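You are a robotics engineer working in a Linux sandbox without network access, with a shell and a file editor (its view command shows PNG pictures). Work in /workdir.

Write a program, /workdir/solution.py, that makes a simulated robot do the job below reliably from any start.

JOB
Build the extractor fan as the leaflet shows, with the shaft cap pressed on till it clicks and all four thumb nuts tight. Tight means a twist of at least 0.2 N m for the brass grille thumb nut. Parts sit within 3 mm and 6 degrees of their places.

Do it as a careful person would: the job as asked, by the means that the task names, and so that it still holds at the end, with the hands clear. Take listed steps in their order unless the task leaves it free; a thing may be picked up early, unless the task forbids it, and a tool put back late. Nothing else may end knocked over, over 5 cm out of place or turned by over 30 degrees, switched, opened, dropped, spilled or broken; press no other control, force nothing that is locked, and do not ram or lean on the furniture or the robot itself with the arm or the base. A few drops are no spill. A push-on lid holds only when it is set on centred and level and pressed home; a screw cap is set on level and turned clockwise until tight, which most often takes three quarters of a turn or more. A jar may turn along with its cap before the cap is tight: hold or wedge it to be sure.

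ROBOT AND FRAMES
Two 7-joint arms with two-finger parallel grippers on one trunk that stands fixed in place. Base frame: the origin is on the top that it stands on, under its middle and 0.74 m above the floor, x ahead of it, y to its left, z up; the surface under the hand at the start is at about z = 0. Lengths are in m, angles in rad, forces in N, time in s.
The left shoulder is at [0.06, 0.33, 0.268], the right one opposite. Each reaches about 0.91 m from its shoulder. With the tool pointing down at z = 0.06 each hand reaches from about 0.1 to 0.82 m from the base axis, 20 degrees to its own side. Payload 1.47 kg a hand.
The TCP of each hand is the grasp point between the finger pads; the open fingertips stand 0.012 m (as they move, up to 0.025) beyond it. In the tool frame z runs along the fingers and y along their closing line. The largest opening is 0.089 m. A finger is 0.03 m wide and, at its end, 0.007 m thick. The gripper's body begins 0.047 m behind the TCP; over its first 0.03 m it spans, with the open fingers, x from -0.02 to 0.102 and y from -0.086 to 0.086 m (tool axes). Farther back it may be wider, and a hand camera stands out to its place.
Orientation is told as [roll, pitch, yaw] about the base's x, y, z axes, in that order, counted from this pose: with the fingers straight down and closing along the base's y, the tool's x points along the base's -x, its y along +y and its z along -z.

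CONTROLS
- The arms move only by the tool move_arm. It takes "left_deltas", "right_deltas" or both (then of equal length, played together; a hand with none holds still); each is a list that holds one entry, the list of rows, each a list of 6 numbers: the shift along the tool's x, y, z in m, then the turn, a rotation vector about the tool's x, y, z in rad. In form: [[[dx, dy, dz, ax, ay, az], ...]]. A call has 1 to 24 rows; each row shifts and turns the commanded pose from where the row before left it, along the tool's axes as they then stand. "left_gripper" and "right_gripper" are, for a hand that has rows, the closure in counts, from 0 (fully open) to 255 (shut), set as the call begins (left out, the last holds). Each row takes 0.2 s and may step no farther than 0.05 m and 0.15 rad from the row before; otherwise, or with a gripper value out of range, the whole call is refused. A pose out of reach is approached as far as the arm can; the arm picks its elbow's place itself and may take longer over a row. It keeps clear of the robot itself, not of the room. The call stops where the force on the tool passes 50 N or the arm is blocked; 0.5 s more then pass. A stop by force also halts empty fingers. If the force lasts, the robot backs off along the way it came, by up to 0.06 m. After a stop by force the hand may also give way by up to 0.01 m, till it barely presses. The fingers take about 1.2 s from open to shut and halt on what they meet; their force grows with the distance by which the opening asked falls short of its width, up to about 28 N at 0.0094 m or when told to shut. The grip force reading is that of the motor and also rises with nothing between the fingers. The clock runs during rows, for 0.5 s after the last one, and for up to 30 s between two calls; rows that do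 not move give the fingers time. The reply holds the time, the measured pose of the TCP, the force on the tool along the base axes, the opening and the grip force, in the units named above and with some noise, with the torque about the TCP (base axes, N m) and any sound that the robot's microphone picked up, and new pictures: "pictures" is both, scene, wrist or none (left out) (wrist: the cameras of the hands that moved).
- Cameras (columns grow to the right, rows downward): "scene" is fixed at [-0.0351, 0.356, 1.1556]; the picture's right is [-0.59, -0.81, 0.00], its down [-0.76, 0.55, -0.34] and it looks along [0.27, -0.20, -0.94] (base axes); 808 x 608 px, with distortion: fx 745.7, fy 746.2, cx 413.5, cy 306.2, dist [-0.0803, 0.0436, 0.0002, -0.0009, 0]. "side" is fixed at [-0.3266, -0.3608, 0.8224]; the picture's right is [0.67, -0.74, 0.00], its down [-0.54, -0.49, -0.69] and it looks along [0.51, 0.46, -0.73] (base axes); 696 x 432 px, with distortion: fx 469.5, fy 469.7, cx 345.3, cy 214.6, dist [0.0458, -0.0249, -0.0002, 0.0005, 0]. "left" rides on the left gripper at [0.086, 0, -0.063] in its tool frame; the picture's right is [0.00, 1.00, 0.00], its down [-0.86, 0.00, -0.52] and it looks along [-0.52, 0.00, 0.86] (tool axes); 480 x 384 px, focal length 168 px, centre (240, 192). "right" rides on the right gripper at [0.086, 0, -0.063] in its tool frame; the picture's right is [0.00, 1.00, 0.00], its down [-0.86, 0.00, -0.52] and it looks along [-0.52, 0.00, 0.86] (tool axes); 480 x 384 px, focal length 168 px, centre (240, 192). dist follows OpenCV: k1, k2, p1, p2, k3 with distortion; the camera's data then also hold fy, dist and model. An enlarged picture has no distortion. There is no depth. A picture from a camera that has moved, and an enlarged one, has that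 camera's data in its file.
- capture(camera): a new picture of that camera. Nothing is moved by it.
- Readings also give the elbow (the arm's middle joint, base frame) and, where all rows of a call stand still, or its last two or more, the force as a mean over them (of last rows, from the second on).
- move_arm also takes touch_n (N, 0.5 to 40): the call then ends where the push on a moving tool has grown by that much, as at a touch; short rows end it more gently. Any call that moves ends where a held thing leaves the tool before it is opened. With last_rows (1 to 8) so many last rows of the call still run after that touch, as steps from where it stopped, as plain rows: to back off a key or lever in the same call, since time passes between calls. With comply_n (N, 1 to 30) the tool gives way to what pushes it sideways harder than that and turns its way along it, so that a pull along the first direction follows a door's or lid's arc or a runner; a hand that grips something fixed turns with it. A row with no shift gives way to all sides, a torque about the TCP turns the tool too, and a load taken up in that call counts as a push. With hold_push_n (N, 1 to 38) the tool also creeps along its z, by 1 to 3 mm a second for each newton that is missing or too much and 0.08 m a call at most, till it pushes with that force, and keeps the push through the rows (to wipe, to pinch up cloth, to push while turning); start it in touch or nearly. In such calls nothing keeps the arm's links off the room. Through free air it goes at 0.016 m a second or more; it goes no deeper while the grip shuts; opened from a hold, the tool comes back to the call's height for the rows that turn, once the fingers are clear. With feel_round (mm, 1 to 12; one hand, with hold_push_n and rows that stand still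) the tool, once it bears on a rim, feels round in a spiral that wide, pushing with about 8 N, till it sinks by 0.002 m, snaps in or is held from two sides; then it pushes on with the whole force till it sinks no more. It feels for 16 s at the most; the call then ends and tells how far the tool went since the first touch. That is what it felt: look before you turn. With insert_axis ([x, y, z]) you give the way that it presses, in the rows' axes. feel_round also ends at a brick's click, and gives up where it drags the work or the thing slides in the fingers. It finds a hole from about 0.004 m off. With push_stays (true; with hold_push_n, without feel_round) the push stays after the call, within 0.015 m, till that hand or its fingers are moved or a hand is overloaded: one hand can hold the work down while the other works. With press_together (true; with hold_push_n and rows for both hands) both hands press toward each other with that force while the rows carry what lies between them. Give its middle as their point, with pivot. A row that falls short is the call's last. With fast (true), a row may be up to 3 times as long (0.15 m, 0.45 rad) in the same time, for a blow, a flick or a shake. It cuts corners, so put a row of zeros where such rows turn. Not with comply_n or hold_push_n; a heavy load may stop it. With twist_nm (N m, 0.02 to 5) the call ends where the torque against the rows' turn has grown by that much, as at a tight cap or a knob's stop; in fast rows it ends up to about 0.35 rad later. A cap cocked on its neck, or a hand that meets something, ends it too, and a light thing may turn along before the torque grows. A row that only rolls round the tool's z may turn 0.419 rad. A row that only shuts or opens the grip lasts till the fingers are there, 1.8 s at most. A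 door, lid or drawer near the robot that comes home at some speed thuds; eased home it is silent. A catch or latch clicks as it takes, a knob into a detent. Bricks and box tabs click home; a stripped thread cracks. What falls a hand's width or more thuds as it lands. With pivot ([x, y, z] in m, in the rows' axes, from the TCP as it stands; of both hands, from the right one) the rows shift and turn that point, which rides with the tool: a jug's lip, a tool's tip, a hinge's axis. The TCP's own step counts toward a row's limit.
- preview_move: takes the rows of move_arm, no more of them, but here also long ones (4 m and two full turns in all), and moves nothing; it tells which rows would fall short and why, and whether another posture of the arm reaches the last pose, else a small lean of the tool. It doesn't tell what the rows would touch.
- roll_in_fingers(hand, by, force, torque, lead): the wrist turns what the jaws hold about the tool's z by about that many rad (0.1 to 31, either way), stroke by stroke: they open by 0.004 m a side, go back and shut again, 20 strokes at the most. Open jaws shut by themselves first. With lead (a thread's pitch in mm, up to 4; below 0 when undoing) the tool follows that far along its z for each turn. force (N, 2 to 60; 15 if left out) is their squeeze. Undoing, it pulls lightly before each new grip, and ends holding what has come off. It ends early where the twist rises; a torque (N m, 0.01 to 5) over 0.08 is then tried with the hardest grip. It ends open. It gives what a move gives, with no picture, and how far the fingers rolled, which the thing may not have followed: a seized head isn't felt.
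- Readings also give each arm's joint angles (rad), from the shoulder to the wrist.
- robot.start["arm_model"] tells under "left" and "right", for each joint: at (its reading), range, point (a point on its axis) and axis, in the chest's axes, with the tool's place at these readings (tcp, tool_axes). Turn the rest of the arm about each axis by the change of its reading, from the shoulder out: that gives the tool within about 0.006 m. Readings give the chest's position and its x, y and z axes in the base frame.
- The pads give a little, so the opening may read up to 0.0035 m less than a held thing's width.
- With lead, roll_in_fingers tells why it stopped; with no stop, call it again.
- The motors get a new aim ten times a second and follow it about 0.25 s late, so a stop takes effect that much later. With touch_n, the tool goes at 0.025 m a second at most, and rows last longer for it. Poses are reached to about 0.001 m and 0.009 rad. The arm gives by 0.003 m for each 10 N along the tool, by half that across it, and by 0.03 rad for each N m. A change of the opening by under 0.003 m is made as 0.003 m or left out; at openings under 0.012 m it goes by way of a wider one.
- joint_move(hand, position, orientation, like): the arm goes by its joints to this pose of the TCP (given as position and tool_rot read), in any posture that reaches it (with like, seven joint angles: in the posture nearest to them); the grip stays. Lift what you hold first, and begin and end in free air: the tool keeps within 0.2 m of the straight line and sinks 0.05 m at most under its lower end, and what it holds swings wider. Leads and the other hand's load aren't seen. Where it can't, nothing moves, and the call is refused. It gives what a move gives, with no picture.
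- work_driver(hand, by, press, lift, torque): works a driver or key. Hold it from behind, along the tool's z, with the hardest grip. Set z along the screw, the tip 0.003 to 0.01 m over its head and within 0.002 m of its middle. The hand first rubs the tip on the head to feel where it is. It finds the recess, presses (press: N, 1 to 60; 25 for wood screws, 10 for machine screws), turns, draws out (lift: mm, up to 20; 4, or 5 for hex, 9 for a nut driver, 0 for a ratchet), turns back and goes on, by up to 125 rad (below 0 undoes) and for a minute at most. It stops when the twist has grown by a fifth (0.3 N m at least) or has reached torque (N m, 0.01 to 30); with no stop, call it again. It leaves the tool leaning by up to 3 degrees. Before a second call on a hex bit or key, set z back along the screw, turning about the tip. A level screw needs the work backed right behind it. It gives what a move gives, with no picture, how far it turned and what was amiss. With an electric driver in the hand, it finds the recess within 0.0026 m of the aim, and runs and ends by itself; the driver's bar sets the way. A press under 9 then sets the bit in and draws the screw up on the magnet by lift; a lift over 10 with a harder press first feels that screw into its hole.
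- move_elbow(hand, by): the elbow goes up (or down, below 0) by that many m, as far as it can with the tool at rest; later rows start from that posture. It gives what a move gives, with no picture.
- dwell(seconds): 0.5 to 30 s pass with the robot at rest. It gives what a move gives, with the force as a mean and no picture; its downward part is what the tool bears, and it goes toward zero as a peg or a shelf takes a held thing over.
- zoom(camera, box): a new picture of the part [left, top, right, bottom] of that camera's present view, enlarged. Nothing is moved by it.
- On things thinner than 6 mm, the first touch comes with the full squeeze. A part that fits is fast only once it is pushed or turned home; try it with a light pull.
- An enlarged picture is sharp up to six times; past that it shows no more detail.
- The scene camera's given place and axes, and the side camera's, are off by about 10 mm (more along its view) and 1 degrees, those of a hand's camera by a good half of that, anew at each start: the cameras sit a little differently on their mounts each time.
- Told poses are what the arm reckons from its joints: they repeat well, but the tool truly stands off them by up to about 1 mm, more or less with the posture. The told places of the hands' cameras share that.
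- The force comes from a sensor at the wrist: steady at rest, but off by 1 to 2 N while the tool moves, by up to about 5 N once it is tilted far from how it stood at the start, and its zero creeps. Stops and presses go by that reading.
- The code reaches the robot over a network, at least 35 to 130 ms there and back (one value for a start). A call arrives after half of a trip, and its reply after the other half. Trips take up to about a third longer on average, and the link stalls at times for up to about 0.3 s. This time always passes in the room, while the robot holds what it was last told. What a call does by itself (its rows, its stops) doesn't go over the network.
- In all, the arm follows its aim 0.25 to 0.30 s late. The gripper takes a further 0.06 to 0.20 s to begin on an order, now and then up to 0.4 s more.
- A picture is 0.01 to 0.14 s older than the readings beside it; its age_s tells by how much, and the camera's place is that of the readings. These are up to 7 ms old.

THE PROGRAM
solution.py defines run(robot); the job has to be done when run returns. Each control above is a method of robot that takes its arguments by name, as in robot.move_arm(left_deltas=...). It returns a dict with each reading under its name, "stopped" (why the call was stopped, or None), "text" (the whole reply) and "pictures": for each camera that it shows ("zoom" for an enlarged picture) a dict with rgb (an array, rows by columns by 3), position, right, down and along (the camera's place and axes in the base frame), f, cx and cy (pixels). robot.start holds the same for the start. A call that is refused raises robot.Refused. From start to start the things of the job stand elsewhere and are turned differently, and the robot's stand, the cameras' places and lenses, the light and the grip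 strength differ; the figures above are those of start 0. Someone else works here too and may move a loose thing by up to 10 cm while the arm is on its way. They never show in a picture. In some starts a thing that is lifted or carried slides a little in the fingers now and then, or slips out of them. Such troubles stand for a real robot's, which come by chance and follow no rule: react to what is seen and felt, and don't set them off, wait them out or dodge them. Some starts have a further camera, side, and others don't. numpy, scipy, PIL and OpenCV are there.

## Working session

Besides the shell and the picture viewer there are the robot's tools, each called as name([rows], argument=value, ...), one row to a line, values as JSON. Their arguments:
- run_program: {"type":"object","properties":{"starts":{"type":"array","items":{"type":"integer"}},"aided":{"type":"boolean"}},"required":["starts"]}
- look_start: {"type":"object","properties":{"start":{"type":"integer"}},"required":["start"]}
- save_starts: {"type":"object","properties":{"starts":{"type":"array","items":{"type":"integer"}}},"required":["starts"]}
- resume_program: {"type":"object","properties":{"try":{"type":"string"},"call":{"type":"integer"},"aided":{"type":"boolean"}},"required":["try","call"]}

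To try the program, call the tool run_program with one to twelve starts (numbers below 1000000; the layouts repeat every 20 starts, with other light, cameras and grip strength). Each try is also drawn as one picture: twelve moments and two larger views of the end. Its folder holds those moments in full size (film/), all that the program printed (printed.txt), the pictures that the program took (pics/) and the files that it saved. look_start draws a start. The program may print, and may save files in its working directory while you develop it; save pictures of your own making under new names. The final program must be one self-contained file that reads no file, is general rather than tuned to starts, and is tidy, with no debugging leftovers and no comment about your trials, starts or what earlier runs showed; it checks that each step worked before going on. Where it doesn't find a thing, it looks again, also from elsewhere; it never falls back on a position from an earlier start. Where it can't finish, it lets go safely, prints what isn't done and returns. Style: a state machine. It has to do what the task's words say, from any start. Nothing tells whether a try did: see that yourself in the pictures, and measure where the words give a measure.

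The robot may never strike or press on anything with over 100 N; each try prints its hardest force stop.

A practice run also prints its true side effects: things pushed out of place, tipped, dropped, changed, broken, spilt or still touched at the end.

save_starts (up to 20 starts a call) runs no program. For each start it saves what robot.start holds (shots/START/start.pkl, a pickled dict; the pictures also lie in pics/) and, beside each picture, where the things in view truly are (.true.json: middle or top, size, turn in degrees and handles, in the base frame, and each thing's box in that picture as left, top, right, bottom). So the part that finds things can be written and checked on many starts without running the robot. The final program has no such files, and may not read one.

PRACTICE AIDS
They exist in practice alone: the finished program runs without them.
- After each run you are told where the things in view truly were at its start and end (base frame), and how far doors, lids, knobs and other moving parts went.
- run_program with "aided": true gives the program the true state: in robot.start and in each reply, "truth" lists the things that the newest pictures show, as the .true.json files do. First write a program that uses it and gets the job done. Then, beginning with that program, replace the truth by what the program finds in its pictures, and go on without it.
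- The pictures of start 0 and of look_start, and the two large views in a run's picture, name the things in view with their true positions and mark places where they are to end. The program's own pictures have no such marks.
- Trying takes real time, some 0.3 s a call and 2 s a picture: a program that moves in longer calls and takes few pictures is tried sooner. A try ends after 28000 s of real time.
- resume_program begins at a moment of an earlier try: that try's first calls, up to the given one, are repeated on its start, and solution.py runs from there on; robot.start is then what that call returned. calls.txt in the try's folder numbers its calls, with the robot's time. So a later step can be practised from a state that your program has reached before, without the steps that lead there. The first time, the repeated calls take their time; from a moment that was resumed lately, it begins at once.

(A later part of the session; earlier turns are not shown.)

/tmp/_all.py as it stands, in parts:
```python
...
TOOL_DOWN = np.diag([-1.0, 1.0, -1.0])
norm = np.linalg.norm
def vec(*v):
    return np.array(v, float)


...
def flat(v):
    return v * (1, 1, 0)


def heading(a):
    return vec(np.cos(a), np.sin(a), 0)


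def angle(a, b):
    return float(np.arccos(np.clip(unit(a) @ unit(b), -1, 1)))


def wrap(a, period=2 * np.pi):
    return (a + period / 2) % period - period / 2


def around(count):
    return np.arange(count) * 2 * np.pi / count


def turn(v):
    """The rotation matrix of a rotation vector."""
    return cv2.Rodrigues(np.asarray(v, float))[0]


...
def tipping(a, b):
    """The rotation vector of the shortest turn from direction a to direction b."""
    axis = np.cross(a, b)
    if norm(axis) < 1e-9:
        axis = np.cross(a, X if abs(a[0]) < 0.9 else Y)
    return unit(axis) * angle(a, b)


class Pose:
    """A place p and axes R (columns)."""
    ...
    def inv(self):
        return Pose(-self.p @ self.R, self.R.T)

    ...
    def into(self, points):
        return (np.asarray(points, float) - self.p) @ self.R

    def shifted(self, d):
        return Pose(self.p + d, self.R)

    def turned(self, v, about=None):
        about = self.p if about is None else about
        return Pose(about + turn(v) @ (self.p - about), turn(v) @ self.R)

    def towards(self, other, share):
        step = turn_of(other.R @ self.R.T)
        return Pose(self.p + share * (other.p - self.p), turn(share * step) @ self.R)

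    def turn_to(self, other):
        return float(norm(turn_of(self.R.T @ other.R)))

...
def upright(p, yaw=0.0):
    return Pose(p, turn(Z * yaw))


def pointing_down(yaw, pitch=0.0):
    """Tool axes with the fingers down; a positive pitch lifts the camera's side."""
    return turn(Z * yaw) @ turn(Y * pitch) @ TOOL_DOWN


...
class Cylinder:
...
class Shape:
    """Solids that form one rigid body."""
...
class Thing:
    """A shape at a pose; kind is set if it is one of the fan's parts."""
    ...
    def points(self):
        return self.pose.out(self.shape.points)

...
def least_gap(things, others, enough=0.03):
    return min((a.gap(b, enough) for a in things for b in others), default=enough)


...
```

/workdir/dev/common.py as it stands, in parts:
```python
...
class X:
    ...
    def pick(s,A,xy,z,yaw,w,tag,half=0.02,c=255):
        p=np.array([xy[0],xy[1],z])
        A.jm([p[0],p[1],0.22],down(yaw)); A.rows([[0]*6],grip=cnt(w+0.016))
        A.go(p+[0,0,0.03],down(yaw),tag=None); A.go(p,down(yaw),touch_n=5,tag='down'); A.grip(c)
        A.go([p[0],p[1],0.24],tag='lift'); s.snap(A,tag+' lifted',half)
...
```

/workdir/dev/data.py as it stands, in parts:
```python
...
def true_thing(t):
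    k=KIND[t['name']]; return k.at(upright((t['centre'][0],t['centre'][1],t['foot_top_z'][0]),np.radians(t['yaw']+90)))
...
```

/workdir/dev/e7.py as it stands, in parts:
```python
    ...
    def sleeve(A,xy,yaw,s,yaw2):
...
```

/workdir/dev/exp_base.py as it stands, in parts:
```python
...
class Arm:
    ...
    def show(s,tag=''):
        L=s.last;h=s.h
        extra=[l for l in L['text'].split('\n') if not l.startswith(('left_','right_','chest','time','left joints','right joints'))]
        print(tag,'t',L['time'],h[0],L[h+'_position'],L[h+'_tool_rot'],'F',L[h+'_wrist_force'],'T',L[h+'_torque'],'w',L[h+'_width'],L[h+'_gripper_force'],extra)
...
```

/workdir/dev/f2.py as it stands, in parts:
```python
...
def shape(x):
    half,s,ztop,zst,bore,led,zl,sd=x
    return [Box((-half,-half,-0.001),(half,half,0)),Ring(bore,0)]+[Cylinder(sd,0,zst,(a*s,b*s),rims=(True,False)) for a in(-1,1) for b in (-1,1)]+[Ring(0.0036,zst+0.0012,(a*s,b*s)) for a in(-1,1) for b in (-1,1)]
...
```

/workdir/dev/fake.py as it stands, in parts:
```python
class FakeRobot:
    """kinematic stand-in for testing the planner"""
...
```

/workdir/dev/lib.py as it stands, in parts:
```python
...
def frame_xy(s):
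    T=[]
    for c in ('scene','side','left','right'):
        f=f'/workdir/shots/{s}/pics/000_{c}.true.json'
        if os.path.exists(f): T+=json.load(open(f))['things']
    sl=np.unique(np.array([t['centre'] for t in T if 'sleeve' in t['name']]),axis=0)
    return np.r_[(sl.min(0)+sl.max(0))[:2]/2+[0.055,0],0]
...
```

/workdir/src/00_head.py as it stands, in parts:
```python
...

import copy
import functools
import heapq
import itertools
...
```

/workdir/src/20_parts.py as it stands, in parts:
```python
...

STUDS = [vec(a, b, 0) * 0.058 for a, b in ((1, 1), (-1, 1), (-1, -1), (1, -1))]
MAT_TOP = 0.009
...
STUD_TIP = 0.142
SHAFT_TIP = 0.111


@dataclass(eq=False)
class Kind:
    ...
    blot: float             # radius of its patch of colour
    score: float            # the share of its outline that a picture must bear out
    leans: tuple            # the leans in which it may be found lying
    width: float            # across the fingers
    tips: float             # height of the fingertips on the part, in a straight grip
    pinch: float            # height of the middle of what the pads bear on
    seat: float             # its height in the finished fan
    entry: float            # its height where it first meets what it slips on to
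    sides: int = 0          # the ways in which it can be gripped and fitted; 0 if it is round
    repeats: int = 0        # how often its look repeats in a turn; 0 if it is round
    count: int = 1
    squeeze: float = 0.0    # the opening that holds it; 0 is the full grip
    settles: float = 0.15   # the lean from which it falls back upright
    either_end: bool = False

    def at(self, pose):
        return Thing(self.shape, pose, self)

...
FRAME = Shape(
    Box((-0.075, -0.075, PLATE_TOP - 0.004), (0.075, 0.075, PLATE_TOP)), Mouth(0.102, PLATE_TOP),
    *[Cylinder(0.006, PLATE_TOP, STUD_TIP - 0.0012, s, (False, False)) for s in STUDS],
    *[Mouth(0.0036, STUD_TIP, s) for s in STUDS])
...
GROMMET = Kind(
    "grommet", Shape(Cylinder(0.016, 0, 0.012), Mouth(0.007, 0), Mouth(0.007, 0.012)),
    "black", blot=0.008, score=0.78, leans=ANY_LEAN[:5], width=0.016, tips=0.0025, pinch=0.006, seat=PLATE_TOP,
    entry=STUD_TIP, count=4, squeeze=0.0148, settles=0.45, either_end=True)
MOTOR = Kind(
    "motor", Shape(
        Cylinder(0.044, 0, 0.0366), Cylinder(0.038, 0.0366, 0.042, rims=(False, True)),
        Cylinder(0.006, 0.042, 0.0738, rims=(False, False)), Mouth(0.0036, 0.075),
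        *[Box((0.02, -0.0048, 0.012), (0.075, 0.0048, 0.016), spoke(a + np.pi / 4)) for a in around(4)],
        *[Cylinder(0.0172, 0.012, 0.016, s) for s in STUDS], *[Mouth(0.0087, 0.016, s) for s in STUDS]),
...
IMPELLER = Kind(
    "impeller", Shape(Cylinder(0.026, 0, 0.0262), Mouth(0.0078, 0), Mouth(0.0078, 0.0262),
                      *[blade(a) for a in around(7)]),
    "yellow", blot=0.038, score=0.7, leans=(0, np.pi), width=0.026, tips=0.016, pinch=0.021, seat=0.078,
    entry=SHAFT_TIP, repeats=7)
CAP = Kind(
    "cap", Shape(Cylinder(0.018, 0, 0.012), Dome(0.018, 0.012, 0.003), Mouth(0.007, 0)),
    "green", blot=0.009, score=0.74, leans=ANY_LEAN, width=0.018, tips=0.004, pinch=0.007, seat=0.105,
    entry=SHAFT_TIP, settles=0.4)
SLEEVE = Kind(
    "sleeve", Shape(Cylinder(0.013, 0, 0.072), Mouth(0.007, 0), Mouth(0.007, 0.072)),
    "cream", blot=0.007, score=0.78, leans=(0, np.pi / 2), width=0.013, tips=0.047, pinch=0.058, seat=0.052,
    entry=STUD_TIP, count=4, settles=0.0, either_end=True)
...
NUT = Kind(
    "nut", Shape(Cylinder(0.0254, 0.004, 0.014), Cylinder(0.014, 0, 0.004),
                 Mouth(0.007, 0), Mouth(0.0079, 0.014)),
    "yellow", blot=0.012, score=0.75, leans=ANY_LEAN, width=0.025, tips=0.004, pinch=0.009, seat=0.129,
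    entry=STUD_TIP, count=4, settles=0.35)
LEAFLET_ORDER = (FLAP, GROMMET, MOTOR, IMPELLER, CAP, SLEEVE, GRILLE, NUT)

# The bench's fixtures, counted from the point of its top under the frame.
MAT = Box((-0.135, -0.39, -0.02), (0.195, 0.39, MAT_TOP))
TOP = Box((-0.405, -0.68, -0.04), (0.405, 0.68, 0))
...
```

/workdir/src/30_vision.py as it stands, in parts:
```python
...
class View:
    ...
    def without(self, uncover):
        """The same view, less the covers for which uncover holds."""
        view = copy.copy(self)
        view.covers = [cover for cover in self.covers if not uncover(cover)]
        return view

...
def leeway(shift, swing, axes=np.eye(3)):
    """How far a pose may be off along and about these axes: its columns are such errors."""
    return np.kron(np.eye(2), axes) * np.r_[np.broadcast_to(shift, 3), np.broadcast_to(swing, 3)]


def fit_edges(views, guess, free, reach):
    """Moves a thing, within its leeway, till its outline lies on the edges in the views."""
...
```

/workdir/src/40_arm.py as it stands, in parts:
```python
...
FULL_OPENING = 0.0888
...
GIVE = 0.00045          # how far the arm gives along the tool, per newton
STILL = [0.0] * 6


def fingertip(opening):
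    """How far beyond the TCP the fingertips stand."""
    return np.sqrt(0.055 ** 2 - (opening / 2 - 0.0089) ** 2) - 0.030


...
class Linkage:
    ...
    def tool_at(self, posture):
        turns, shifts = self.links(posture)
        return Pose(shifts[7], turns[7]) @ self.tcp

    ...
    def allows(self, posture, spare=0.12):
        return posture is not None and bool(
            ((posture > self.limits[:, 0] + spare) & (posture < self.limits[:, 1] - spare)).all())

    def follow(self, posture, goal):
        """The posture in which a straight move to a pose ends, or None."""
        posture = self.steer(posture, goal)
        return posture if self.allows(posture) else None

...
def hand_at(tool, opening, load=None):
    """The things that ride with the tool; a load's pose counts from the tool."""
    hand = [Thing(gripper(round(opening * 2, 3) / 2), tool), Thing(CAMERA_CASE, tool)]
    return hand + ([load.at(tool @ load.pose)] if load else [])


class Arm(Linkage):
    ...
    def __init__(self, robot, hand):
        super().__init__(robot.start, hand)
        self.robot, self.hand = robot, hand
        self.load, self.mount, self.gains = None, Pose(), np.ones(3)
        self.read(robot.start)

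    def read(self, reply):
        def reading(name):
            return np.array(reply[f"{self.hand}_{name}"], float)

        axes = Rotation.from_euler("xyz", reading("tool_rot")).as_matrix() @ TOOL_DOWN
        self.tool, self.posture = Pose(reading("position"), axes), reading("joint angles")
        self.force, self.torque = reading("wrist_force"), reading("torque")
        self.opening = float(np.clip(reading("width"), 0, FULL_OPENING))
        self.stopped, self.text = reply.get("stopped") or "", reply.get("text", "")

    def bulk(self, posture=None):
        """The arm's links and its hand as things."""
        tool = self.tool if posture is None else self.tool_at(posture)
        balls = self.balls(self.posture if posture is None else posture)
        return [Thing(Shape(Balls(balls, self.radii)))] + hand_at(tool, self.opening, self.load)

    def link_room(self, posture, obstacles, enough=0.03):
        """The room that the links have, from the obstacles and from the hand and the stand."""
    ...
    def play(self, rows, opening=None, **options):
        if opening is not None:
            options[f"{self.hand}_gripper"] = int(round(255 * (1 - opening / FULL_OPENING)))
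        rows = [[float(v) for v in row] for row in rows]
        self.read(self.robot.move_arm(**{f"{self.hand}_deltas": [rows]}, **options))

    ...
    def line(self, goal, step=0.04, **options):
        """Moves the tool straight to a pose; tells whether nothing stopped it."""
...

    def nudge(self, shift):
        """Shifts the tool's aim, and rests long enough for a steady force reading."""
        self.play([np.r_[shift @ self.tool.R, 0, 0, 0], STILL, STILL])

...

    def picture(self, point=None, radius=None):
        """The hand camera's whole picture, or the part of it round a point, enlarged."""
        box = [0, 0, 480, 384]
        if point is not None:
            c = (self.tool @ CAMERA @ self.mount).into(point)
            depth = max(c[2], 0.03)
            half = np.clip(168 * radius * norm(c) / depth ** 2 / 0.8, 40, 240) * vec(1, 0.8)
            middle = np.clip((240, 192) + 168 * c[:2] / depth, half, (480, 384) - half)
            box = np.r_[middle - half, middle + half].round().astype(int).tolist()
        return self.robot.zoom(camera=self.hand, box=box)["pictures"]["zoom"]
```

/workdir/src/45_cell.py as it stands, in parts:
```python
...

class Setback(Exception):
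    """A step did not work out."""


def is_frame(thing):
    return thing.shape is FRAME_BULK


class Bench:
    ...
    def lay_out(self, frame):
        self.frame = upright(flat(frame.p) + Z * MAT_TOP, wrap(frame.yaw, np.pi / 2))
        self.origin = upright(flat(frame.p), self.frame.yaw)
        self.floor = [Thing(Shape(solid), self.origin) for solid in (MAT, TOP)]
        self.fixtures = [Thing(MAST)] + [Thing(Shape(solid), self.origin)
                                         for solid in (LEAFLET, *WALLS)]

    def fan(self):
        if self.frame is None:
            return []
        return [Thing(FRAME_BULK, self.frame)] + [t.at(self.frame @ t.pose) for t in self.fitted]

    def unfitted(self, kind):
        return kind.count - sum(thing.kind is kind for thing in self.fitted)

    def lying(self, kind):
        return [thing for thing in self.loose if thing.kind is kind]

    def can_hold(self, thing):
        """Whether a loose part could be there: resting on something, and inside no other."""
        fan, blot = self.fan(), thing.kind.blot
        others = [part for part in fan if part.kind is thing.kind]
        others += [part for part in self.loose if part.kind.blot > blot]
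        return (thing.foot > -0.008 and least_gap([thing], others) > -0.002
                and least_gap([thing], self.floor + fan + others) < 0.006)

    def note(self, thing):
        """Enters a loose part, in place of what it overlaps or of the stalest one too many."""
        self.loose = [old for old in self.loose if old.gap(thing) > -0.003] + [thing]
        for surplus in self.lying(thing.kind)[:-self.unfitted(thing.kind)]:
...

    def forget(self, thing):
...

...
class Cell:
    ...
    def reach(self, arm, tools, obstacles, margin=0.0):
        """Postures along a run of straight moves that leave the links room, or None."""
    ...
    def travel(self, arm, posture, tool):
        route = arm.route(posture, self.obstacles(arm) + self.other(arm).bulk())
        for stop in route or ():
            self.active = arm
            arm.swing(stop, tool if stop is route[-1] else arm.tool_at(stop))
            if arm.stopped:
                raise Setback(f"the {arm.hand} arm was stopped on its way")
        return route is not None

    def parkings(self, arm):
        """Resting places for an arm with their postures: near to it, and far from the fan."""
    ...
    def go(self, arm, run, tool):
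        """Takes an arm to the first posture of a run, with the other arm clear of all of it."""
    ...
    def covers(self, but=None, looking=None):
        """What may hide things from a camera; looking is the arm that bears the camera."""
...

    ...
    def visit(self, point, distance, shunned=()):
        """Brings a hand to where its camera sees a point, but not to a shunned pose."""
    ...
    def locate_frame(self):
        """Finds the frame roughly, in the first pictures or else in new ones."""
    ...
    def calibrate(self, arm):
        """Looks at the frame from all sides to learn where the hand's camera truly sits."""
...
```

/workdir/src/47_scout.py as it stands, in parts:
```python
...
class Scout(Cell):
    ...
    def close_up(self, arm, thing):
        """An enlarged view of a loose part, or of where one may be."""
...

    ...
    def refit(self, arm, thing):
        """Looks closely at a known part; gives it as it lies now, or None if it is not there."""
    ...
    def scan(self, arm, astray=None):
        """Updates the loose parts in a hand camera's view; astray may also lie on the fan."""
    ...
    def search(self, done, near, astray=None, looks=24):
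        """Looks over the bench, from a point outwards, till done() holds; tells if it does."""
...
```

View /workdir/v/a.png

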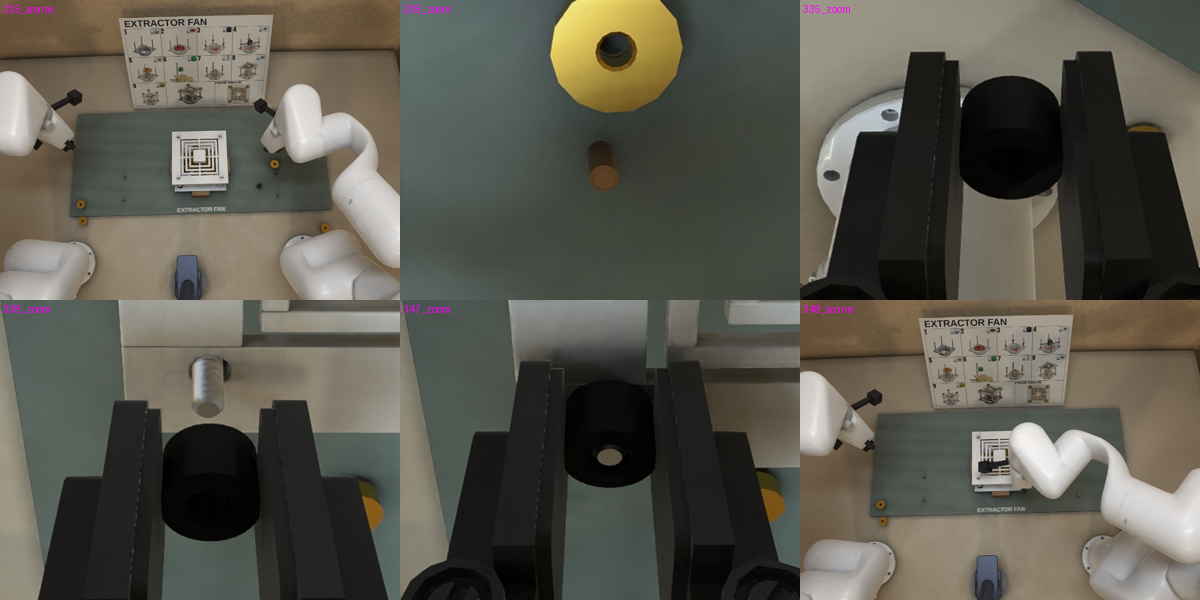

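```bash
cd /workdir; python3 - <<'P'
import re
def sub(f,a,b,n=1):
    s=open(f).read(); assert s.count(a)>=1,(f,a); open(f,'w').write(s.replace(a,b) if n==0 else s.replace(a,b,n))
sub('src/00_head.py','import copy\n','import copy\nimport enum\n')
f='src/20_parts.py'
sub(f,'((1, 1), (-1, 1), (-1, -1), (1, -1))]','((1, 1), (-1, -1), (-1, 1), (1, -1))]')
sub(f,'SHAFT_TIP = 0.111\n','SHAFT_TIP = 0.111\nLEAD = 0.001            # of the studs\' thread\n')
sub(f,'''    sides: int = 0 ''','''    short: float = 0.0      # how far above its seat it is let go
    sides: int = 0 ''')
sub(f,'entry=STUD_TIP, count=4, squeeze','entry=STUD_TIP, short=0.045, count=4, squeeze')
sub(f,'entry=SHAFT_TIP, repeats=7','entry=SHAFT_TIP, short=0.024, repeats=7')
sub(f,'entry=STUD_TIP, count=4, settles=0.35','entry=STUD_TIP, short=0.006, count=4, settles=0.35')
sub(f,'GRILLE, NUT)\n','GRILLE, NUT)\nPRESS_FITS = (IMPELLER, CAP)\nPEG = Shape(Cylinder(0.007, 0, 0.025))      # a sleeve stands on one\n')
f='src/30_vision.py'
f='src/35_find.py'
open(f,'a').write('''

def fit_held(view, held, tool):
    """The fit of a part between the fingers, where it may have slid, or None."""
    best = fit_edges([view], held, leeway((0.0008, 0.0003, 0.0008), (0.01, 0.03, 0.04), tool.R), 0.002)
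    if best.score < held.kind.score:
        pinch = held.pose.out(Z * held.kind.pinch)
        free = leeway((0.003, 0.0005, 0.003), (0.02, 0.15, 0.1), tool.R)
        for x, z, swing in itertools.product((-0.005, 0, 0.005), (-0.005, 0, 0.005), (-0.3, 0, 0.3)):
            slid = held.pose.turned(swing * tool.R[:, 1], pinch).shifted(tool.R @ (x, 0, z))
            fit = fit_edges([view], held.at(slid), free, 0.003)
            if fit.score - 0.03 > best.score:
                best = fit
    return best if best.score > held.kind.score - 0.15 else None
''')
f='src/40_arm.py'
sub(f,'''        self.stopped, self.text = reply.get("stopped") or "", reply.get("text", "")
''','''        self.stopped = reply.get("stopped") or ""
        self.snaps += "snap" in reply.get("text", "")

    @property
    def held(self):
        return self.load.at(self.tool @ self.load.pose)
''')
sub(f,'''        self.load, self.mount, self.gains = None, Pose(), np.ones(3)
''','''        self.load, self.mount, self.gains, self.snaps = None, Pose(), np.ones(3), 0
''')
s=open(f).read()
a=s.index('    def nudge(self'); b=s.index('    def picture(self')
s=s[:a]+'''    def move(self, goal, **options):
        if not self.line(goal, **options):
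            raise Setback(f"the {self.hand} hand was stopped: {self.stopped}")

    def touch(self, goal, force=4):
        """Moves straight to a pose, or till something is felt; gives the distance left."""
        self.line(goal, 0.005, touch_n=force)
        if LOST in self.stopped and self.load:
            raise Setback(f"the {self.load.kind.name} has left the fingers")
        return norm(goal.p - self.tool.p)

    def rise(self, height):
        """Lifts the tool straight up to a height."""
        for _ in range(3):
            if self.tool.p[2] < height - 0.005:
                self.line(Pose(flat(self.tool.p) + Z * height, self.tool.R))

    def nudge(self, shift):
        """Shifts the tool's aim, and rests long enough for a steady force reading."""
        self.play([np.r_[shift @ self.tool.R, 0, 0, 0], STILL, STILL])

    def push(self, floor, force):
        """Presses straight down in small steps, giving way sideways, and then lets up.

        Ends at a height, at a force, or when something snaps in; gives the height reached.
        """
        self.nudge(np.zeros(3))
        zero, snaps = self.force, self.snaps
        aim, felt = self.tool.p, np.zeros(3)
        for _ in range(60):
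            if self.tool.p[2] < floor or felt[2] > force - 1 or self.snaps > snaps or self.stopped:
                break
            down = np.clip((force - felt[2]) * GIVE / 2, 0.0008, 0.003)
            shift = np.clip(flat(felt) * 0.00012, -0.001, 0.001) - Z * down
            self.nudge(shift)
            aim, felt = aim + shift, self.force - zero
        reached = self.tool.p
        if not self.stopped:
            self.nudge(reached - aim)
        return reached[2]

    def roll(self, by, opening, end, step=0.41, **options):
        """Sets the grip, then rolls the tool about its z and brings it to a place meanwhile.

        Gives the angle by which it has rolled.
        """
        start, count = self.tool, 1 + int(abs(by) / step)
        shift = start.into(end) / count
        rows = [np.r_[shift @ turn(Z * by * i / count), 0, 0, by / count] for i in range(count)]
        self.play([STILL] + rows, opening, **options)
        return by / 2 + wrap((start.inv() @ self.tool).yaw - by / 2)

    def twist(self, by):
        """Rolls the tool a little; gives the torque that then bears on it."""
        self.play([[0, 0, 0, 0, 0, by], STILL, STILL])
        return self.torque[2]

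'''+s[b:]
s=s.replace('''STILL = [0.0] * 6
''','''STILL = [0.0] * 6
LOST = "left the tool"


class Setback(Exception):
    """A step did not work out."""
''')
open(f,'w').write(s)
f='src/45_cell.py'
sub(f,'''class Setback(Exception):
    """A step did not work out."""


''','')
sub(f,'''    def lying(self, kind):''','''    def seat(self, kind):
        """The point where the next part of a kind belongs, counted from the frame."""
        if kind in PRESS_FITS:
            return flat(self.fitted[-1].pose.p) + Z * kind.seat
        return Z * kind.seat + (STUDS[-self.unfitted(kind)] if kind.count > 1 else 0)

    def lying(self, kind):''')
sub(f,'''"the {arm.hand} arm was stopped on its way")''','''"the {arm.hand} arm was stopped on its way: {arm.stopped}")''')
P
cat > src/48_plan.py <<'E'
# ---------------------------------------------------------------- planning how to handle a part

Plan = namedtuple("Plan", "arm tools run opening")      # tool poses in a row, and their postures
Pick = namedtuple("Pick", "plan thing load direct")     # direct: it can be fitted as it is taken

CARRY = STUD_TIP + 0.03
HOVER = 0.1
STRAIGHT = 0.31         # the greatest pitch of a grip in which a part is fitted
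ROLL_STEP = 0.25
NUT_OPENING = 0.034
UPRIGHT, ON_SIDE, ANYHOW = 0, 4, 8      # the costs of the ways to put a part down


def cheapest(trials, patience=6000):
    """Follows up the cheapest of some (cost, trial) pairs till one succeeds; gives its plan.

    A trial is a generator: it yields the further costs that it meets, and returns a plan or None.
    """
    heap = [(cost, i, trial) for i, (cost, trial) in enumerate(trials)]
    heapq.heapify(heap)
    while heap and patience:
        patience -= 1
        cost, i, trial = heapq.heappop(heap)
        try:
            heapq.heappush(heap, (cost + next(trial), i, trial))
        except StopIteration as end:
            if end.value:
                return end.value
    return None


def hand_gap(tools, opening, obstacles, needed):
    """The room that a hand has at some poses; the search ends once it is less than needed."""
    least = 0.01
    for tool in tools:
        for thing, other in itertools.product(hand_at(tool, opening), obstacles):
            least = min(least, thing.gap(other, 0.01))
            if least < needed:
                return least
    return least


def between(a, b, step=0.025):
    return [a.towards(b, share) for share in np.linspace(0, 1, 2 + int(norm(a.p - b.p) / step))]


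def backed(tool, distance):
    return tool.shifted(-distance * tool.axis)


def grasps(thing):
    """The ways to point the fingers at a part: (the part, either end up; tool axes; pitch)."""
    kind = thing.kind
    ends = [thing]
    if kind.either_end and thing.pose.tilt > 0.8:
        ends.append(thing.at(thing.pose.turned(np.pi * thing.pose.R[:, 0], thing.middle)))
    for part in ends:
        slope = (Z if part.pose.tilt > 0.03 else X) @ part.pose.R
        yaws = np.pi / 2 + around(kind.sides) if kind.sides else np.arctan2(*slope[1::-1]) + around(24)
        for yaw, pitch in itertools.product(yaws, wrap(around(42))):
            axes = part.pose.R @ pointing_down(yaw, pitch)
            if axes[2, 2] < -0.25 and axes[2, 0] > -0.5 and (abs(pitch) < STRAIGHT or kind.settles):
                yield part, axes, pitch
            elif kind is SLEEVE and axes[2, 2] < -0.8:
                yield part, axes, pitch


def rests(load):
    """The ways to put a held part down: (cost, the tool's pose counted from the spot)."""
    kind, axis = load.kind, TOOL_DOWN @ load.pose.axis
    level = -np.arctan2(axis[0], axis[2])
    ways = [(UPRIGHT + 4 * abs(lean), level + lean) for lean in (0, 0.15, -0.15, 0.3, -0.3)
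            if abs(lean) <= kind.settles]
    ways += [(ON_SIDE + 4 * abs(lean), level + lean + side) for lean in (0, 0.15, -0.15)
             for side in (np.pi / 2, -np.pi / 2)]
    for cost, pitch in ways + [(ANYHOW, 0)]:
        tool = Pose(R=pointing_down(0, pitch))
        *hand, part = hand_at(tool, kind.width, load)
        drop = max(0, part.foot + 0.0015 - min(thing.foot for thing in hand))
        if drop < 0.007 or cost == ANYHOW:
            yield cost + 300 * drop, tool.shifted(Z * (drop - part.foot) - flat(part.middle))


class Planner(Scout):
    """A cell that works out how to pick, put down, fit and turn the parts."""

    def __init__(self, robot):
        super().__init__(robot)
        self.failed = []        # the tool poses of grips that did not work

    def effort(self, arm, p, axes):
        """The cost of taking an arm's tool to a pose."""
        return (0.2 * (arm is not self.active) + 0.5 * norm(p - arm.tool.p)
                + 0.08 * norm(axes - arm.tool.R) + 4 * max(0, abs(norm(flat(p - arm.shoulder)) - 0.4) - 0.12))

    def try_path(self, arm, tools, widths, but=None, load=None):
        """The trial of straight moves, at the lowest of which the fingers open or shut.

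        widths is the opening that holds the part, and then the choice of wider ones.
        """
        lowest = min(tools, key=lambda tool: tool.p[2])
        obstacles = self.obstacles(arm, but)
        floor = self.bench.floor
        near = [thing for thing in obstacles + [arm.stand]
                if thing not in floor and thing.room(lowest.p[None], 0, 0.4) < 0.4]
        if hand_gap([lowest], widths[0], floor, 0.0011) < 0.0011:
            return None
        path = [tool for a, b in zip(tools, tools[1:]) for tool in between(a, b)]
        path.sort(key=lambda tool: tool.p[2])
        if load and least_gap([load.at(tool @ load.pose) for tool in path],
                              [thing for thing in self.bench.loose if thing is not but]) < 0.001:
            return None
        for opening in widths[1:]:
            gap = hand_gap(path, opening, near, 0.002)
            if (gap >= 0.002 and hand_gap([lowest], opening, floor, 0.0011) >= 0.0011
                    and hand_gap([lowest], opening, [but] if but else [], 0.0015) >= 0.0015):
                yield 150 * (0.01 - gap) + 100 * (widths[1] - opening)
                run = self.reach(arm, tools, obstacles)
                return run and Plan(arm, tools, run, opening)
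        return None

    def plan_pick(self, things, aside=False):
        """How best to take one of some loose parts, to fit it or just to put it aside."""
        def trials():
            for thing in things:
                kind = thing.kind
                depths = (kind.pinch - kind.tips, 0.0035, 0.001)
                for part, axes, pitch in grasps(thing):
                    pinch = part.pose.out(Z * kind.pinch)
                    shunned = sum((norm(tool.p - pinch) < 0.05) * (1 + 3 * (norm(tool.R - axes) < 0.6))
                                  for tool in self.failed) / 2
                    for arm in self.arms:
                        cost = (self.effort(arm, pinch, axes) + shunned + 1.5 * (1 + axes[2, 2])
                                + min(3 * abs(pitch), 4) + 3 * (abs(pitch) > STRAIGHT))
                        for depth, along in itertools.product(set(depths), (0, 6, -6, 11, -11)):
                            yield (cost + 0.1 * abs(along) + 0.7 * depths.index(depth),
                                   trial(arm, thing, part, axes, pitch, along / 1000, depth))

        def trial(arm, thing, part, axes, pitch, along, depth):
            kind = thing.kind
            tool = Pose(part.pose.out(Z * kind.pinch) + axes @ (along, 0, depth - fingertip(kind.width)),
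                        axes)
            load = part.at(tool.inv() @ part.pose)
            lifted = tool.shifted(Z * max(MAT_TOP + CARRY - part.foot, 0.03))
            plan = yield from self.try_path(arm, [backed(tool, HOVER), tool, lifted],
                                            kind.width + vec(0, 0.012, 0.006), thing)
            if not plan:
                return None
            if not aside and abs(pitch) < STRAIGHT:
                if self.plan_fit(arm, load, thing):
                    return Pick(plan, thing, load, True)
                yield 3
            cost = min(cost for cost, _ in rests(load))
            yield cost
            if cost < (ANYHOW if part.pose.tilt > 2.3 else ON_SIDE) and self.plan_set_down(arm, load, thing):
                return Pick(plan, thing, load, False)
            return None

        return cheapest(trials())

    def plan_set_down(self, arm, load, but=None):
        """How best to put a held part down on a free spot of the mat."""
        bench, radius = self.bench, load.shape.radius
        low, high = MAT.ends[:, :2] + vec(1, -1)[:, None] * (radius + 0.01)
        spots = bench.origin.out([(x, y, MAT_TOP) for x in np.arange(low[0], high[0], 0.04)
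                                  for y in np.arange(low[1], high[1], 0.04)])
        others = [thing for thing in self.obstacles(arm, but) + [arm.stand] if thing not in bench.floor]
        ways = sorted(rests(load), key=lambda way: way[0])[:4]

        def trials():
            for spot in spots:
                room = min(thing.room(spot[None] + Z * 0.01, radius, 0.07) for thing in others)
                for (cost, rest), yaw in itertools.product(ways if room > 0.005 else (), around(12)):
                    tool = upright(spot, yaw) @ rest
                    yield (cost + 30 * (0.07 - room) + self.effort(arm, tool.p, tool.R),
                           self.try_path(arm, [tool.shifted(Z * 0.12), tool],
                                         load.kind.width + vec(0, 0.012), but, load))

        return cheapest(trials(), 300)

    def over_seat(self, load, spin, height):
        """The tool's pose that holds a part over its seat, at a height above the frame."""
        place = upright(flat(self.bench.seat(load.kind)) + Z * height, spin)
        return self.bench.frame @ place @ load.pose.inv()

    def plan_fit(self, arm, load, but=None):
        """How best to bring a held part to its seat: from a look-out, over it, and down."""
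        kind = load.kind

        def trials():
            for spin in around(kind.sides or 12):
                high, low = (self.over_seat(load, spin, z) for z in (CARRY, kind.seat + kind.short))
                tools = [high.shifted(-0.05 * flat(high.R[:, 0])), high, low]
                yield (self.effort(arm, high.p, high.R),
                       self.try_path(arm, tools, kind.width + vec(0, 0.012, 0.006), but, load))

        return cheapest(trials())

    def sweep(self, arm, posture, way, nut):
        """The postures through which a hand on a nut is free to roll one way about its z."""
        tool, obstacles, run = arm.tool_at(posture), self.obstacles(arm, nut), []
        while len(run) * ROLL_STEP < 5.9:
            tool = tool @ Pose(R=turn(Z * way * ROLL_STEP))
            posture = arm.follow(posture, tool)
            if (not arm.allows(posture, 0.22) or arm.link_room(posture, obstacles) < 0
                    or hand_gap([tool], NUT_OPENING, obstacles + [arm.stand], 0.002) < 0.002):
                break
            run.append(posture)
        return run

    def plan_onto(self, thing, point, opening, rolling=False):
        """How best to bring the fingertips straight down to a point at a part on the fan."""
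        def trial(arm, tool):
            obstacles = self.obstacles(arm, thing)
            tools = [Pose(flat(tool.p) + Z * (MAT_TOP + CARRY + 0.035), tool.R), tool]
            run = self.reach(arm, tools, obstacles)
            if not run or hand_gap(tools[:1], opening, obstacles, 0.008) < 0.008:
                return None
            if rolling:
                stroke = self.sweep(arm, run[-1], 1, thing) + self.sweep(arm, run[-1], -1, thing)
                yield max(0, 5.2 - len(stroke) * ROLL_STEP) / 2
                run = len(stroke) > 3 and run + stroke
            return run and Plan(arm, tools, run, opening)

        tools = [Pose(point + Z * fingertip(opening), pointing_down(yaw)) for yaw in around(12)]
        return cheapest((self.effort(arm, tool.p, tool.R), trial(arm, tool))
                        for arm in self.arms for tool in tools)
E
cat > src/50_job.py <<'E'
# ---------------------------------------------------------------- the job

State = enum.Enum("State", "SET_UP NEXT_PART FIND APPROACH GRIP SET_DOWN FIT CHECK PRESS SCREW "
                           "RECOVER WITHDRAW DONE")

CLEAR = MAT_TOP + CARRY + 0.035     # a height of the TCP from which the arm is free to travel
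PRESS_FORCE = 41
TIGHT = 0.29
STEPS_PER_PART = 90
SETBACKS_PER_PART = 7


class Job(Planner):
    """The state machine. Each state is a method of that name, which gives the next state."""

    def __init__(self, robot):
        super().__init__(robot)
        self.kind = None            # the kind of part whose turn it is
        self.arm = self.arms[0]     # the arm that works on it
        self.pick = None            # how it, or a part in its way, is to be taken
        self.placed = None          # the part, once it is on the fan
        self.fastened = False       # whether it is pressed home or tight
        self.to_turn = 0.0          # how far a nut is still expected to run freely
        self.last_seen = None
        self.steps = self.setbacks = 0

    def run(self):
        state = State.SET_UP
        while state is not State.DONE:
            self.steps += 1
            if self.steps > STEPS_PER_PART:
                state = State.WITHDRAW
            try:
                state = getattr(self, state.name.lower())()
            except (Setback, self.robot.Refused) as trouble:
                print(f"{state.name}: {trouble}")
                self.setbacks += 1
                if state is State.WITHDRAW:
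                    state = State.DONE
                else:
                    state = State.RECOVER if self.setbacks <= SETBACKS_PER_PART else State.WITHDRAW
        left = [f"{kind.name} x{self.bench.unfitted(kind)}" for kind in LEAFLET_ORDER
                if self.bench.unfitted(kind)]
        print("Not fitted: " + ", ".join(left) if left else "The fan is built.")

    # ---- states

    def set_up(self):
        bench = self.bench
        self.locate_frame()
        for arm in self.arms:
            self.calibrate(arm)
        self.last_seen = bench.frame.p
        self.search(lambda: all(map(bench.all_found, LEAFLET_ORDER)), self.last_seen)
        bench.fixtures += [Thing(PEG, sleeve.pose) for sleeve in bench.lying(SLEEVE)
                           if sleeve.pose.tilt < 0.1]
        return State.NEXT_PART

    def next_part(self):
        self.kind = next(filter(self.bench.unfitted, LEAFLET_ORDER), None)
        self.placed, self.fastened, self.failed = None, False, []
        self.steps = self.setbacks = 0
        return State.FIND if self.kind else State.WITHDRAW

    def find(self):
        bench, kind = self.bench, self.kind
        self.search(lambda: bench.all_found(kind), self.last_seen, kind, 3)
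        if not self.search(lambda: bench.lying(kind), self.last_seen, kind, 30):
            raise Setback(f"no {kind.name} is to be seen")
        parts = bench.lying(kind)
        for part in parts:
            if self.miss(part) is not None:
                return self.judge(part)
        self.pick = self.plan_pick(parts) or self.plan_pick(bench.neighbours(parts), aside=True)
        if not self.pick:
            for part in parts:
                bench.forget(part)
            raise Setback(f"there is no way to take the {kind.name}")
        return State.APPROACH

    def approach(self):
        plan, thing = self.pick.plan, self.pick.thing
        self.last_seen = thing.middle
        self.failed.append(plan.tools[1])
        self.start(plan)
        self.failed.pop()
        self.scan(self.arm)
        thing = thing in self.bench.loose and self.refit(self.arm, thing)
        self.pick = thing and self.plan_pick([thing], aside=thing.kind is not self.kind)
        if not self.pick:
            return State.FIND
        plan, here = self.pick.plan, self.arm.tool
        there = (plan.arm is self.arm and norm(plan.tools[0].p - here.p) < 0.025
                 and here.turn_to(plan.tools[0]) < 0.35)
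        return State.GRIP if there else State.APPROACH

    def grip(self):
        arm, (plan, thing, load, direct) = self.arm, self.pick
        hover, tool, lifted = plan.tools
        kind = thing.kind
        self.failed.append(tool)
        arm.move(hover, opening=plan.opening)
        arm.move(backed(tool, 0.025), touch_n=5)
        fit = fit_edges([self.close_up(arm, thing)], thing,
                        leeway((0.0015, 0.0015, 0.0005), (0.015, 0.015, 0.03)), 0.002)
        if fit.score < kind.score - 0.12:
            arm.move(hover)
            return State.APPROACH
        tool = fit.thing.pose @ thing.pose.inv() @ tool
        if arm.touch(tool) > 0.0025:
            raise Setback(f"the fingers met something on their way to the {kind.name}")
        if arm.stopped:
            arm.nudge(Z * 0.001)
        arm.grip(kind.squeeze)
        if abs(arm.opening - kind.width) > 0.004:
            raise Setback(f"the fingers did not close on the {kind.name}")
        self.bench.forget(thing)
        arm.load = load.at(load.pose.shifted(arm.tool.into(tool.p) * (1, 0, 1)))
        arm.move(arm.tool.shifted(lifted.p - plan.tools[1].p))
        self.look_in_hand()
        self.failed.pop()
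        return State.FIT if direct else State.SET_DOWN

    def set_down(self):
        arm = self.arm
        plan = self.plan_set_down(arm, arm.load)
        if not plan or not self.go(arm, plan.run, plan.tools[0]):
            raise Setback(f"there is no way to put the {arm.load.kind.name} down")
        above, down = plan.tools
        arm.move(down.shifted(Z * 0.03))
        arm.touch(down, 3)
        part = arm.held
        self.let_go(plan.opening)
        self.bench.note(part)
        self.last_seen = part.middle
        return State.FIND

    def fit(self):
        arm, kind = self.arm, self.kind
        plan = self.plan_fit(arm, arm.load)
        if not plan or not self.go(arm, plan.run, plan.tools[0]):
            return State.SET_DOWN
        self.look_in_hand()
        survey = self.survey(arm)
        self.locate_fan([survey])
        snaps = arm.snaps
        for attempt in range(3):
            if not self.well_held():
                break
            arm.move(self.aim(CARRY if attempt == 0 else kind.entry + 0.015))
            if attempt == 0 and kind.entry + 0.03 < CARRY:
                arm.move(self.aim(kind.entry + 0.015))
            self.locate_fan([survey, self.look_in_hand()])
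            arm.move(self.aim(kind.entry + 0.008))
            if self.insert():
                self.placed, self.fastened = arm.held, arm.snaps > snaps
                self.to_turn = 2 * np.pi * NUT.short / LEAD
                self.let_go(plan.opening)
                return State.CHECK
            print(f"FIT: the {kind.name} did not go on")
            arm.move(arm.tool.shifted(Z * 0.015))
        arm.rise(CLEAR)
        return State.SET_DOWN

    def check(self):
        bench, kind = self.bench, self.kind
        spin = (bench.frame.inv() @ self.placed.pose).yaw
        heights = [0] if self.fastened or kind is GROMMET else np.arange(0, kind.short + 0.005, 0.006)
        arm, used = self.active, []
        for _ in range(3):
            guesses = [kind.at(bench.frame @ upright(bench.seat(kind) + Z * z, spin)) for z in heights]
            point = guesses[-1].middle
            if used or norm(flat(arm.tool.p - point)) > 0.05:
                arm = self.visit(point, 0.13, used)
            if not arm:
                break
            used.append(arm.tool)
            part = self.see_on_fan(arm, guesses)
            if part:
                return self.judge(part)
        if self.fastened:
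            return self.judge(kind.at(bench.frame @ upright(bench.seat(kind), spin)))
        self.placed, self.last_seen = None, bench.frame.p
        raise Setback(f"the {kind.name} is not in its place")

    def press(self):
        part, kind = self.placed, self.kind
        height = part.shape.points[:, 2].max()
        plan = self.plan_onto(part, part.pose.p + Z * height, 0.011 if kind is IMPELLER else 0.0)
        self.start(plan)
        arm, top, snaps = self.arm, plan.tools[1], plan.arm.snaps
        home = self.bench.frame.p[2] + kind.seat + height + fingertip(plan.opening)
        arm.move(top.shifted(Z * 0.012))
        arm.touch(Pose(flat(top.p) + Z * (home - 0.002), top.R), 3)
        reached = arm.push(home - 0.004, PRESS_FORCE)
        self.fastened = arm.snaps > snaps or abs(reached - home) < 0.002
        arm.rise(CLEAR)
        arm.grip(0.04)
        return State.CHECK

    def screw(self):
        nut = self.placed
        level = self.bench.frame.p[2] + NUT.seat + 0.0055
        plan = self.plan_onto(nut, flat(nut.pose.p) + Z * level, NUT_OPENING, rolling=True)
        self.start(plan)
        arm, place = self.arm, plan.tools[1].p
        if arm.touch(plan.tools[1]) > 0.002:
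            raise Setback("the fingers met something on their way to the nut")
        for stroke in range(45):
            back = len(self.sweep(arm, arm.posture, -1, nut)) * ROLL_STEP
            arm.roll(-max(back - 0.2 * (stroke % 3), 0), NUT_OPENING, place)
            if arm.stopped and LOST not in arm.stopped:
                raise Setback(f"the {arm.hand} hand was stopped: {arm.stopped}")
            if self.turn_nut(len(self.sweep(arm, arm.posture, 1, nut)) * ROLL_STEP, place):
                self.fastened = True
                break
            if self.to_turn < -25:
                break
        self.let_go(NUT_OPENING)
        if not self.fastened:
            raise Setback("the nut does not get tight")
        return State.CHECK

    def recover(self):
        arm = self.arm if self.arm.load else self.active
        lost, self.last_seen = LOST in arm.stopped, arm.tool.p
        if arm.load and arm.opening > arm.load.kind.width / 2:
            seen = self.sees_load(arm)
            if seen or not lost:
                arm.rise(max(CLEAR, arm.tool.p[2] + MAT_TOP + CARRY - arm.held.foot))
                return State.FIT if seen and self.pick.direct and lost else State.SET_DOWN
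        self.arm = arm
        self.let_go(min(max(arm.opening + 0.008, 0.03), FULL_OPENING))
        if not self.kind:
            return State.SET_UP
        return State.CHECK if self.placed else State.FIND

    def withdraw(self):
        arm = self.arm
        if arm.load:
            try:
                self.set_down()
            except (Setback, self.robot.Refused):
                arm.touch(arm.tool.shifted(-Z * arm.held.foot), 3)
                self.let_go(arm.opening + 0.012)
        for arm in (self.active, self.other(self.active)):
            arm.rise(CLEAR + 0.03)
            if least_gap(arm.bulk(), self.bench.fan(), 0.15) < 0.15:
                any(self.travel(arm, *parking) for parking in itertools.islice(self.parkings(arm), 6))
        return State.DONE

    # ---- steps that the states share

    def start(self, plan):
        """Sets a plan's opening and takes its arm to the first of its poses."""
        if not plan:
            raise Setback(f"there is no way to get at the {self.kind.name}")
        self.arm = arm = plan.arm
        if abs(arm.opening - plan.opening) > 0.002:
            arm.grip(plan.opening)
        if not self.go(arm, plan.run, plan.tools[0]):
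            raise Setback(f"the {arm.hand} arm finds no free way")

    def let_go(self, opening):
        self.arm.grip(opening)
        self.arm.load = None
        self.arm.rise(CLEAR)

    def sees_load(self, arm):
        """Updates how a part sits in the fingers; gives the view, or None if it does not show."""
        view = self.close_up(arm, arm.held)
        fit = fit_held(view, arm.held, arm.tool)
        if fit:
            arm.load = fit.thing.at(arm.tool.inv() @ fit.thing.pose)
            view.covers.append(fit.thing)
        return fit and view

    def look_in_hand(self):
        view = self.sees_load(self.arm)
        if not view:
            raise Setback(f"the {self.arm.load.kind.name} does not show between the fingers")
        return view

    def well_held(self):
        """Whether the held part still sits straight and deep enough in the fingers to be fitted."""
        load, kind = self.arm.load, self.kind
        x, _, z = load.pose.out(Z * kind.pinch)
        return (angle(load.pose.axis, -Z) < STRAIGHT + 0.15 and abs(x) < 0.015
                and -0.003 < fingertip(kind.width) - z < kind.pinch + 0.003)

    def aim(self, height):
        """The tool's pose, near its present one, that holds the part upright over its seat."""
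        held, sides = self.bench.frame.inv() @ self.arm.held.pose, self.kind.sides
        spin = held.turned(tipping(held.axis, Z)).yaw
        if sides:
            spin -= wrap(spin, 2 * np.pi / sides)
        return self.over_seat(self.arm.load, spin, height)

    def insert(self):
        """Lowers the held part to where it is let go; tells whether it has gone on."""
        arm, kind = self.arm, self.kind
        end = kind.seat + kind.short - 0.001
        self.lower(max(kind.entry - 0.008, end))
        self.look_in_hand()
        if self.bench.frame.into(arm.held.pose.p)[2] > kind.entry - 0.003:
            return False
        if kind.entry - 0.012 > end:
            self.lower(end)
        return True

    def lower(self, height):
        """Lowers the held part to a height above the frame, pushing on where it catches."""
        arm = self.arm
        floor = arm.tool.p[2] + height - self.bench.frame.into(arm.held.pose.p)[2]
        for _ in range(4):
            if arm.touch(Pose(flat(arm.tool.p) + Z * floor, arm.tool.R)) < 0.002:
                break
            touched = arm.tool.p[2]
            reached = arm.push(max(floor, touched - 0.008), 17 if self.kind in PRESS_FITS else 10)
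            if reached > touched - 0.007:
                break

    def turn_nut(self, stroke, place):
        """Grips the nut and turns it by up to a stroke; tells whether it is tight."""
        arm, zero = self.arm, self.arm.torque[2]
        arm.stopped = ""
        for step, most in ((0.41, self.to_turn - 4), (0.15, 3.3)):
            by = min(stroke, most)
            if by > 0.1 and not arm.stopped:
                sunk = (place[2] - arm.tool.p[2]) + by * LEAD / (2 * np.pi)
                rolled = arm.roll(by, 0.0, place - Z * sunk, step, twist_nm=0.1)
                stroke, self.to_turn = stroke - rolled, self.to_turn - rolled
                if abs(arm.opening - NUT.width) > 0.004:
                    raise Setback("the fingers did not close on the nut")
        if not arm.stopped:
            return False
        zero = (zero + np.mean([arm.twist(0) for _ in range(0)] or [zero])) / 2
        peak = 0.0
        for count in range(min(int(stroke / 0.07), 14)):
            torque = arm.twist(0.07) - zero
            if torque > TIGHT - 0.03 and (torque + arm.twist(0) + arm.twist(0) - 2 * zero) / 3 > TIGHT:
                return True
            peak = max(peak, torque)
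            if torque < peak - 0.1 or count > 3 and peak < 0.1:
                break
        return False

    def miss(self, part):
        """How far above its seat a part is, if it is otherwise in place; else None."""
        kind, pose = part.kind, self.bench.frame.inv() @ part.pose
        off = pose.p - self.bench.seat(kind)
        spin = wrap(pose.yaw, 2 * np.pi / kind.sides) if kind.sides else 0
        highest = kind.entry - kind.seat if kind in (*PRESS_FITS, NUT) else 0.003
        fits = norm(off[:2]) < 0.003 and max(pose.tilt, abs(spin)) < 0.1 and -0.004 < off[2] < highest
        return off[2] if fits else None

    def judge(self, part):
        """Decides what a part on the fan still needs, and books it if it needs nothing."""
        bench, kind, high = self.bench, part.kind, self.miss(part)
        bench.note(part)
        if high is None:
            self.placed, self.fastened = None, False
            print(f"CHECK: the {kind.name} sits askew")
            return State.FIND
        self.placed = part
        if kind in (*PRESS_FITS, NUT) and (not self.fastened or high > 0.003):
            self.fastened = False
            return State.SCREW if kind is NUT else State.PRESS
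        bench.forget(part)
        pose = bench.frame.inv() @ part.pose
        bench.fitted.append(part.at(upright(flat(pose.p) + Z * kind.seat, pose.yaw)))
        return State.NEXT_PART


def run(robot):
    Job(robot).run()
E
python3 - <<'P'
def sub(f,a,b,n=1):
    s=open(f).read(); assert s.count(a)>=1,(f,a); open(f,'w').write(s.replace(a,b,n))
f='/workdir/src/45_cell.py'
sub(f,'''    def can_hold(self''','''    def all_found(self, kind):
        return len(self.lying(kind)) == self.unfitted(kind)

    def neighbours(self, things):
        return [other for other in self.loose
                if other not in things and least_gap([other], things, 0.05) < 0.05]

    def can_hold(self''')
open('/workdir/src/47_scout.py','a').write('''
    def survey(self, arm):
        return self.view(arm, self.bench.frame.p + Z * 0.08, 0.13)

    def locate_fan(self, views):
        """Updates where the frame stands, as it has some play, and where the shaft is."""
        bench = self.bench
        guess = Thing(FRAME, upright(flat(bench.frame.p) + Z * MAT_TOP, bench.frame.yaw))
        fit = fit_edges([view.without(is_frame) for view in views], guess,
                        leeway((0.0015, 0.0015, 0.0007), (0, 0, 0.012)), 0.002)
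        if fit.score > 0.5:
            bench.frame = fit.thing.pose
        if bench.fitted and bench.fitted[-1].kind in (MOTOR, IMPELLER):
            host = bench.fan()[-1]
            fit = fit_edges([view.without(lambda cover: cover.kind is host.kind) for view in views],
                            host, leeway((0.001, 0.001, 0), (0, 0, 0.03)), 0.002)
            if fit.score > 0.5:
                bench.fitted[-1] = host.at(bench.frame.inv() @ fit.thing.pose)

    def see_on_fan(self, arm, guesses):
        """Looks for a part at about one of some poses on the fan; gives it as it is, or None."""
        kind, point = guesses[0].kind, (guesses[0].middle + guesses[-1].middle) / 2
        for stale in self.bench.lying(kind):
            if norm(flat(stale.middle - point)) < 0.01:
                self.bench.forget(stale)
        view = self.view(arm, point, 1.3 * kind.shape.radius + 0.012 + norm(point - guesses[0].middle))
        plain = view.without(lambda cover: is_frame(cover) and kind.count == 1)
        fit = max((fit_edges([plain], guess, leeway((0.001, 0.001, 0.002), (0.02, 0.02, 0.06)), 0.003)
                   for guess in guesses), key=lambda fit: fit.score)
        if fit.score < kind.score - 0.12:
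            return None
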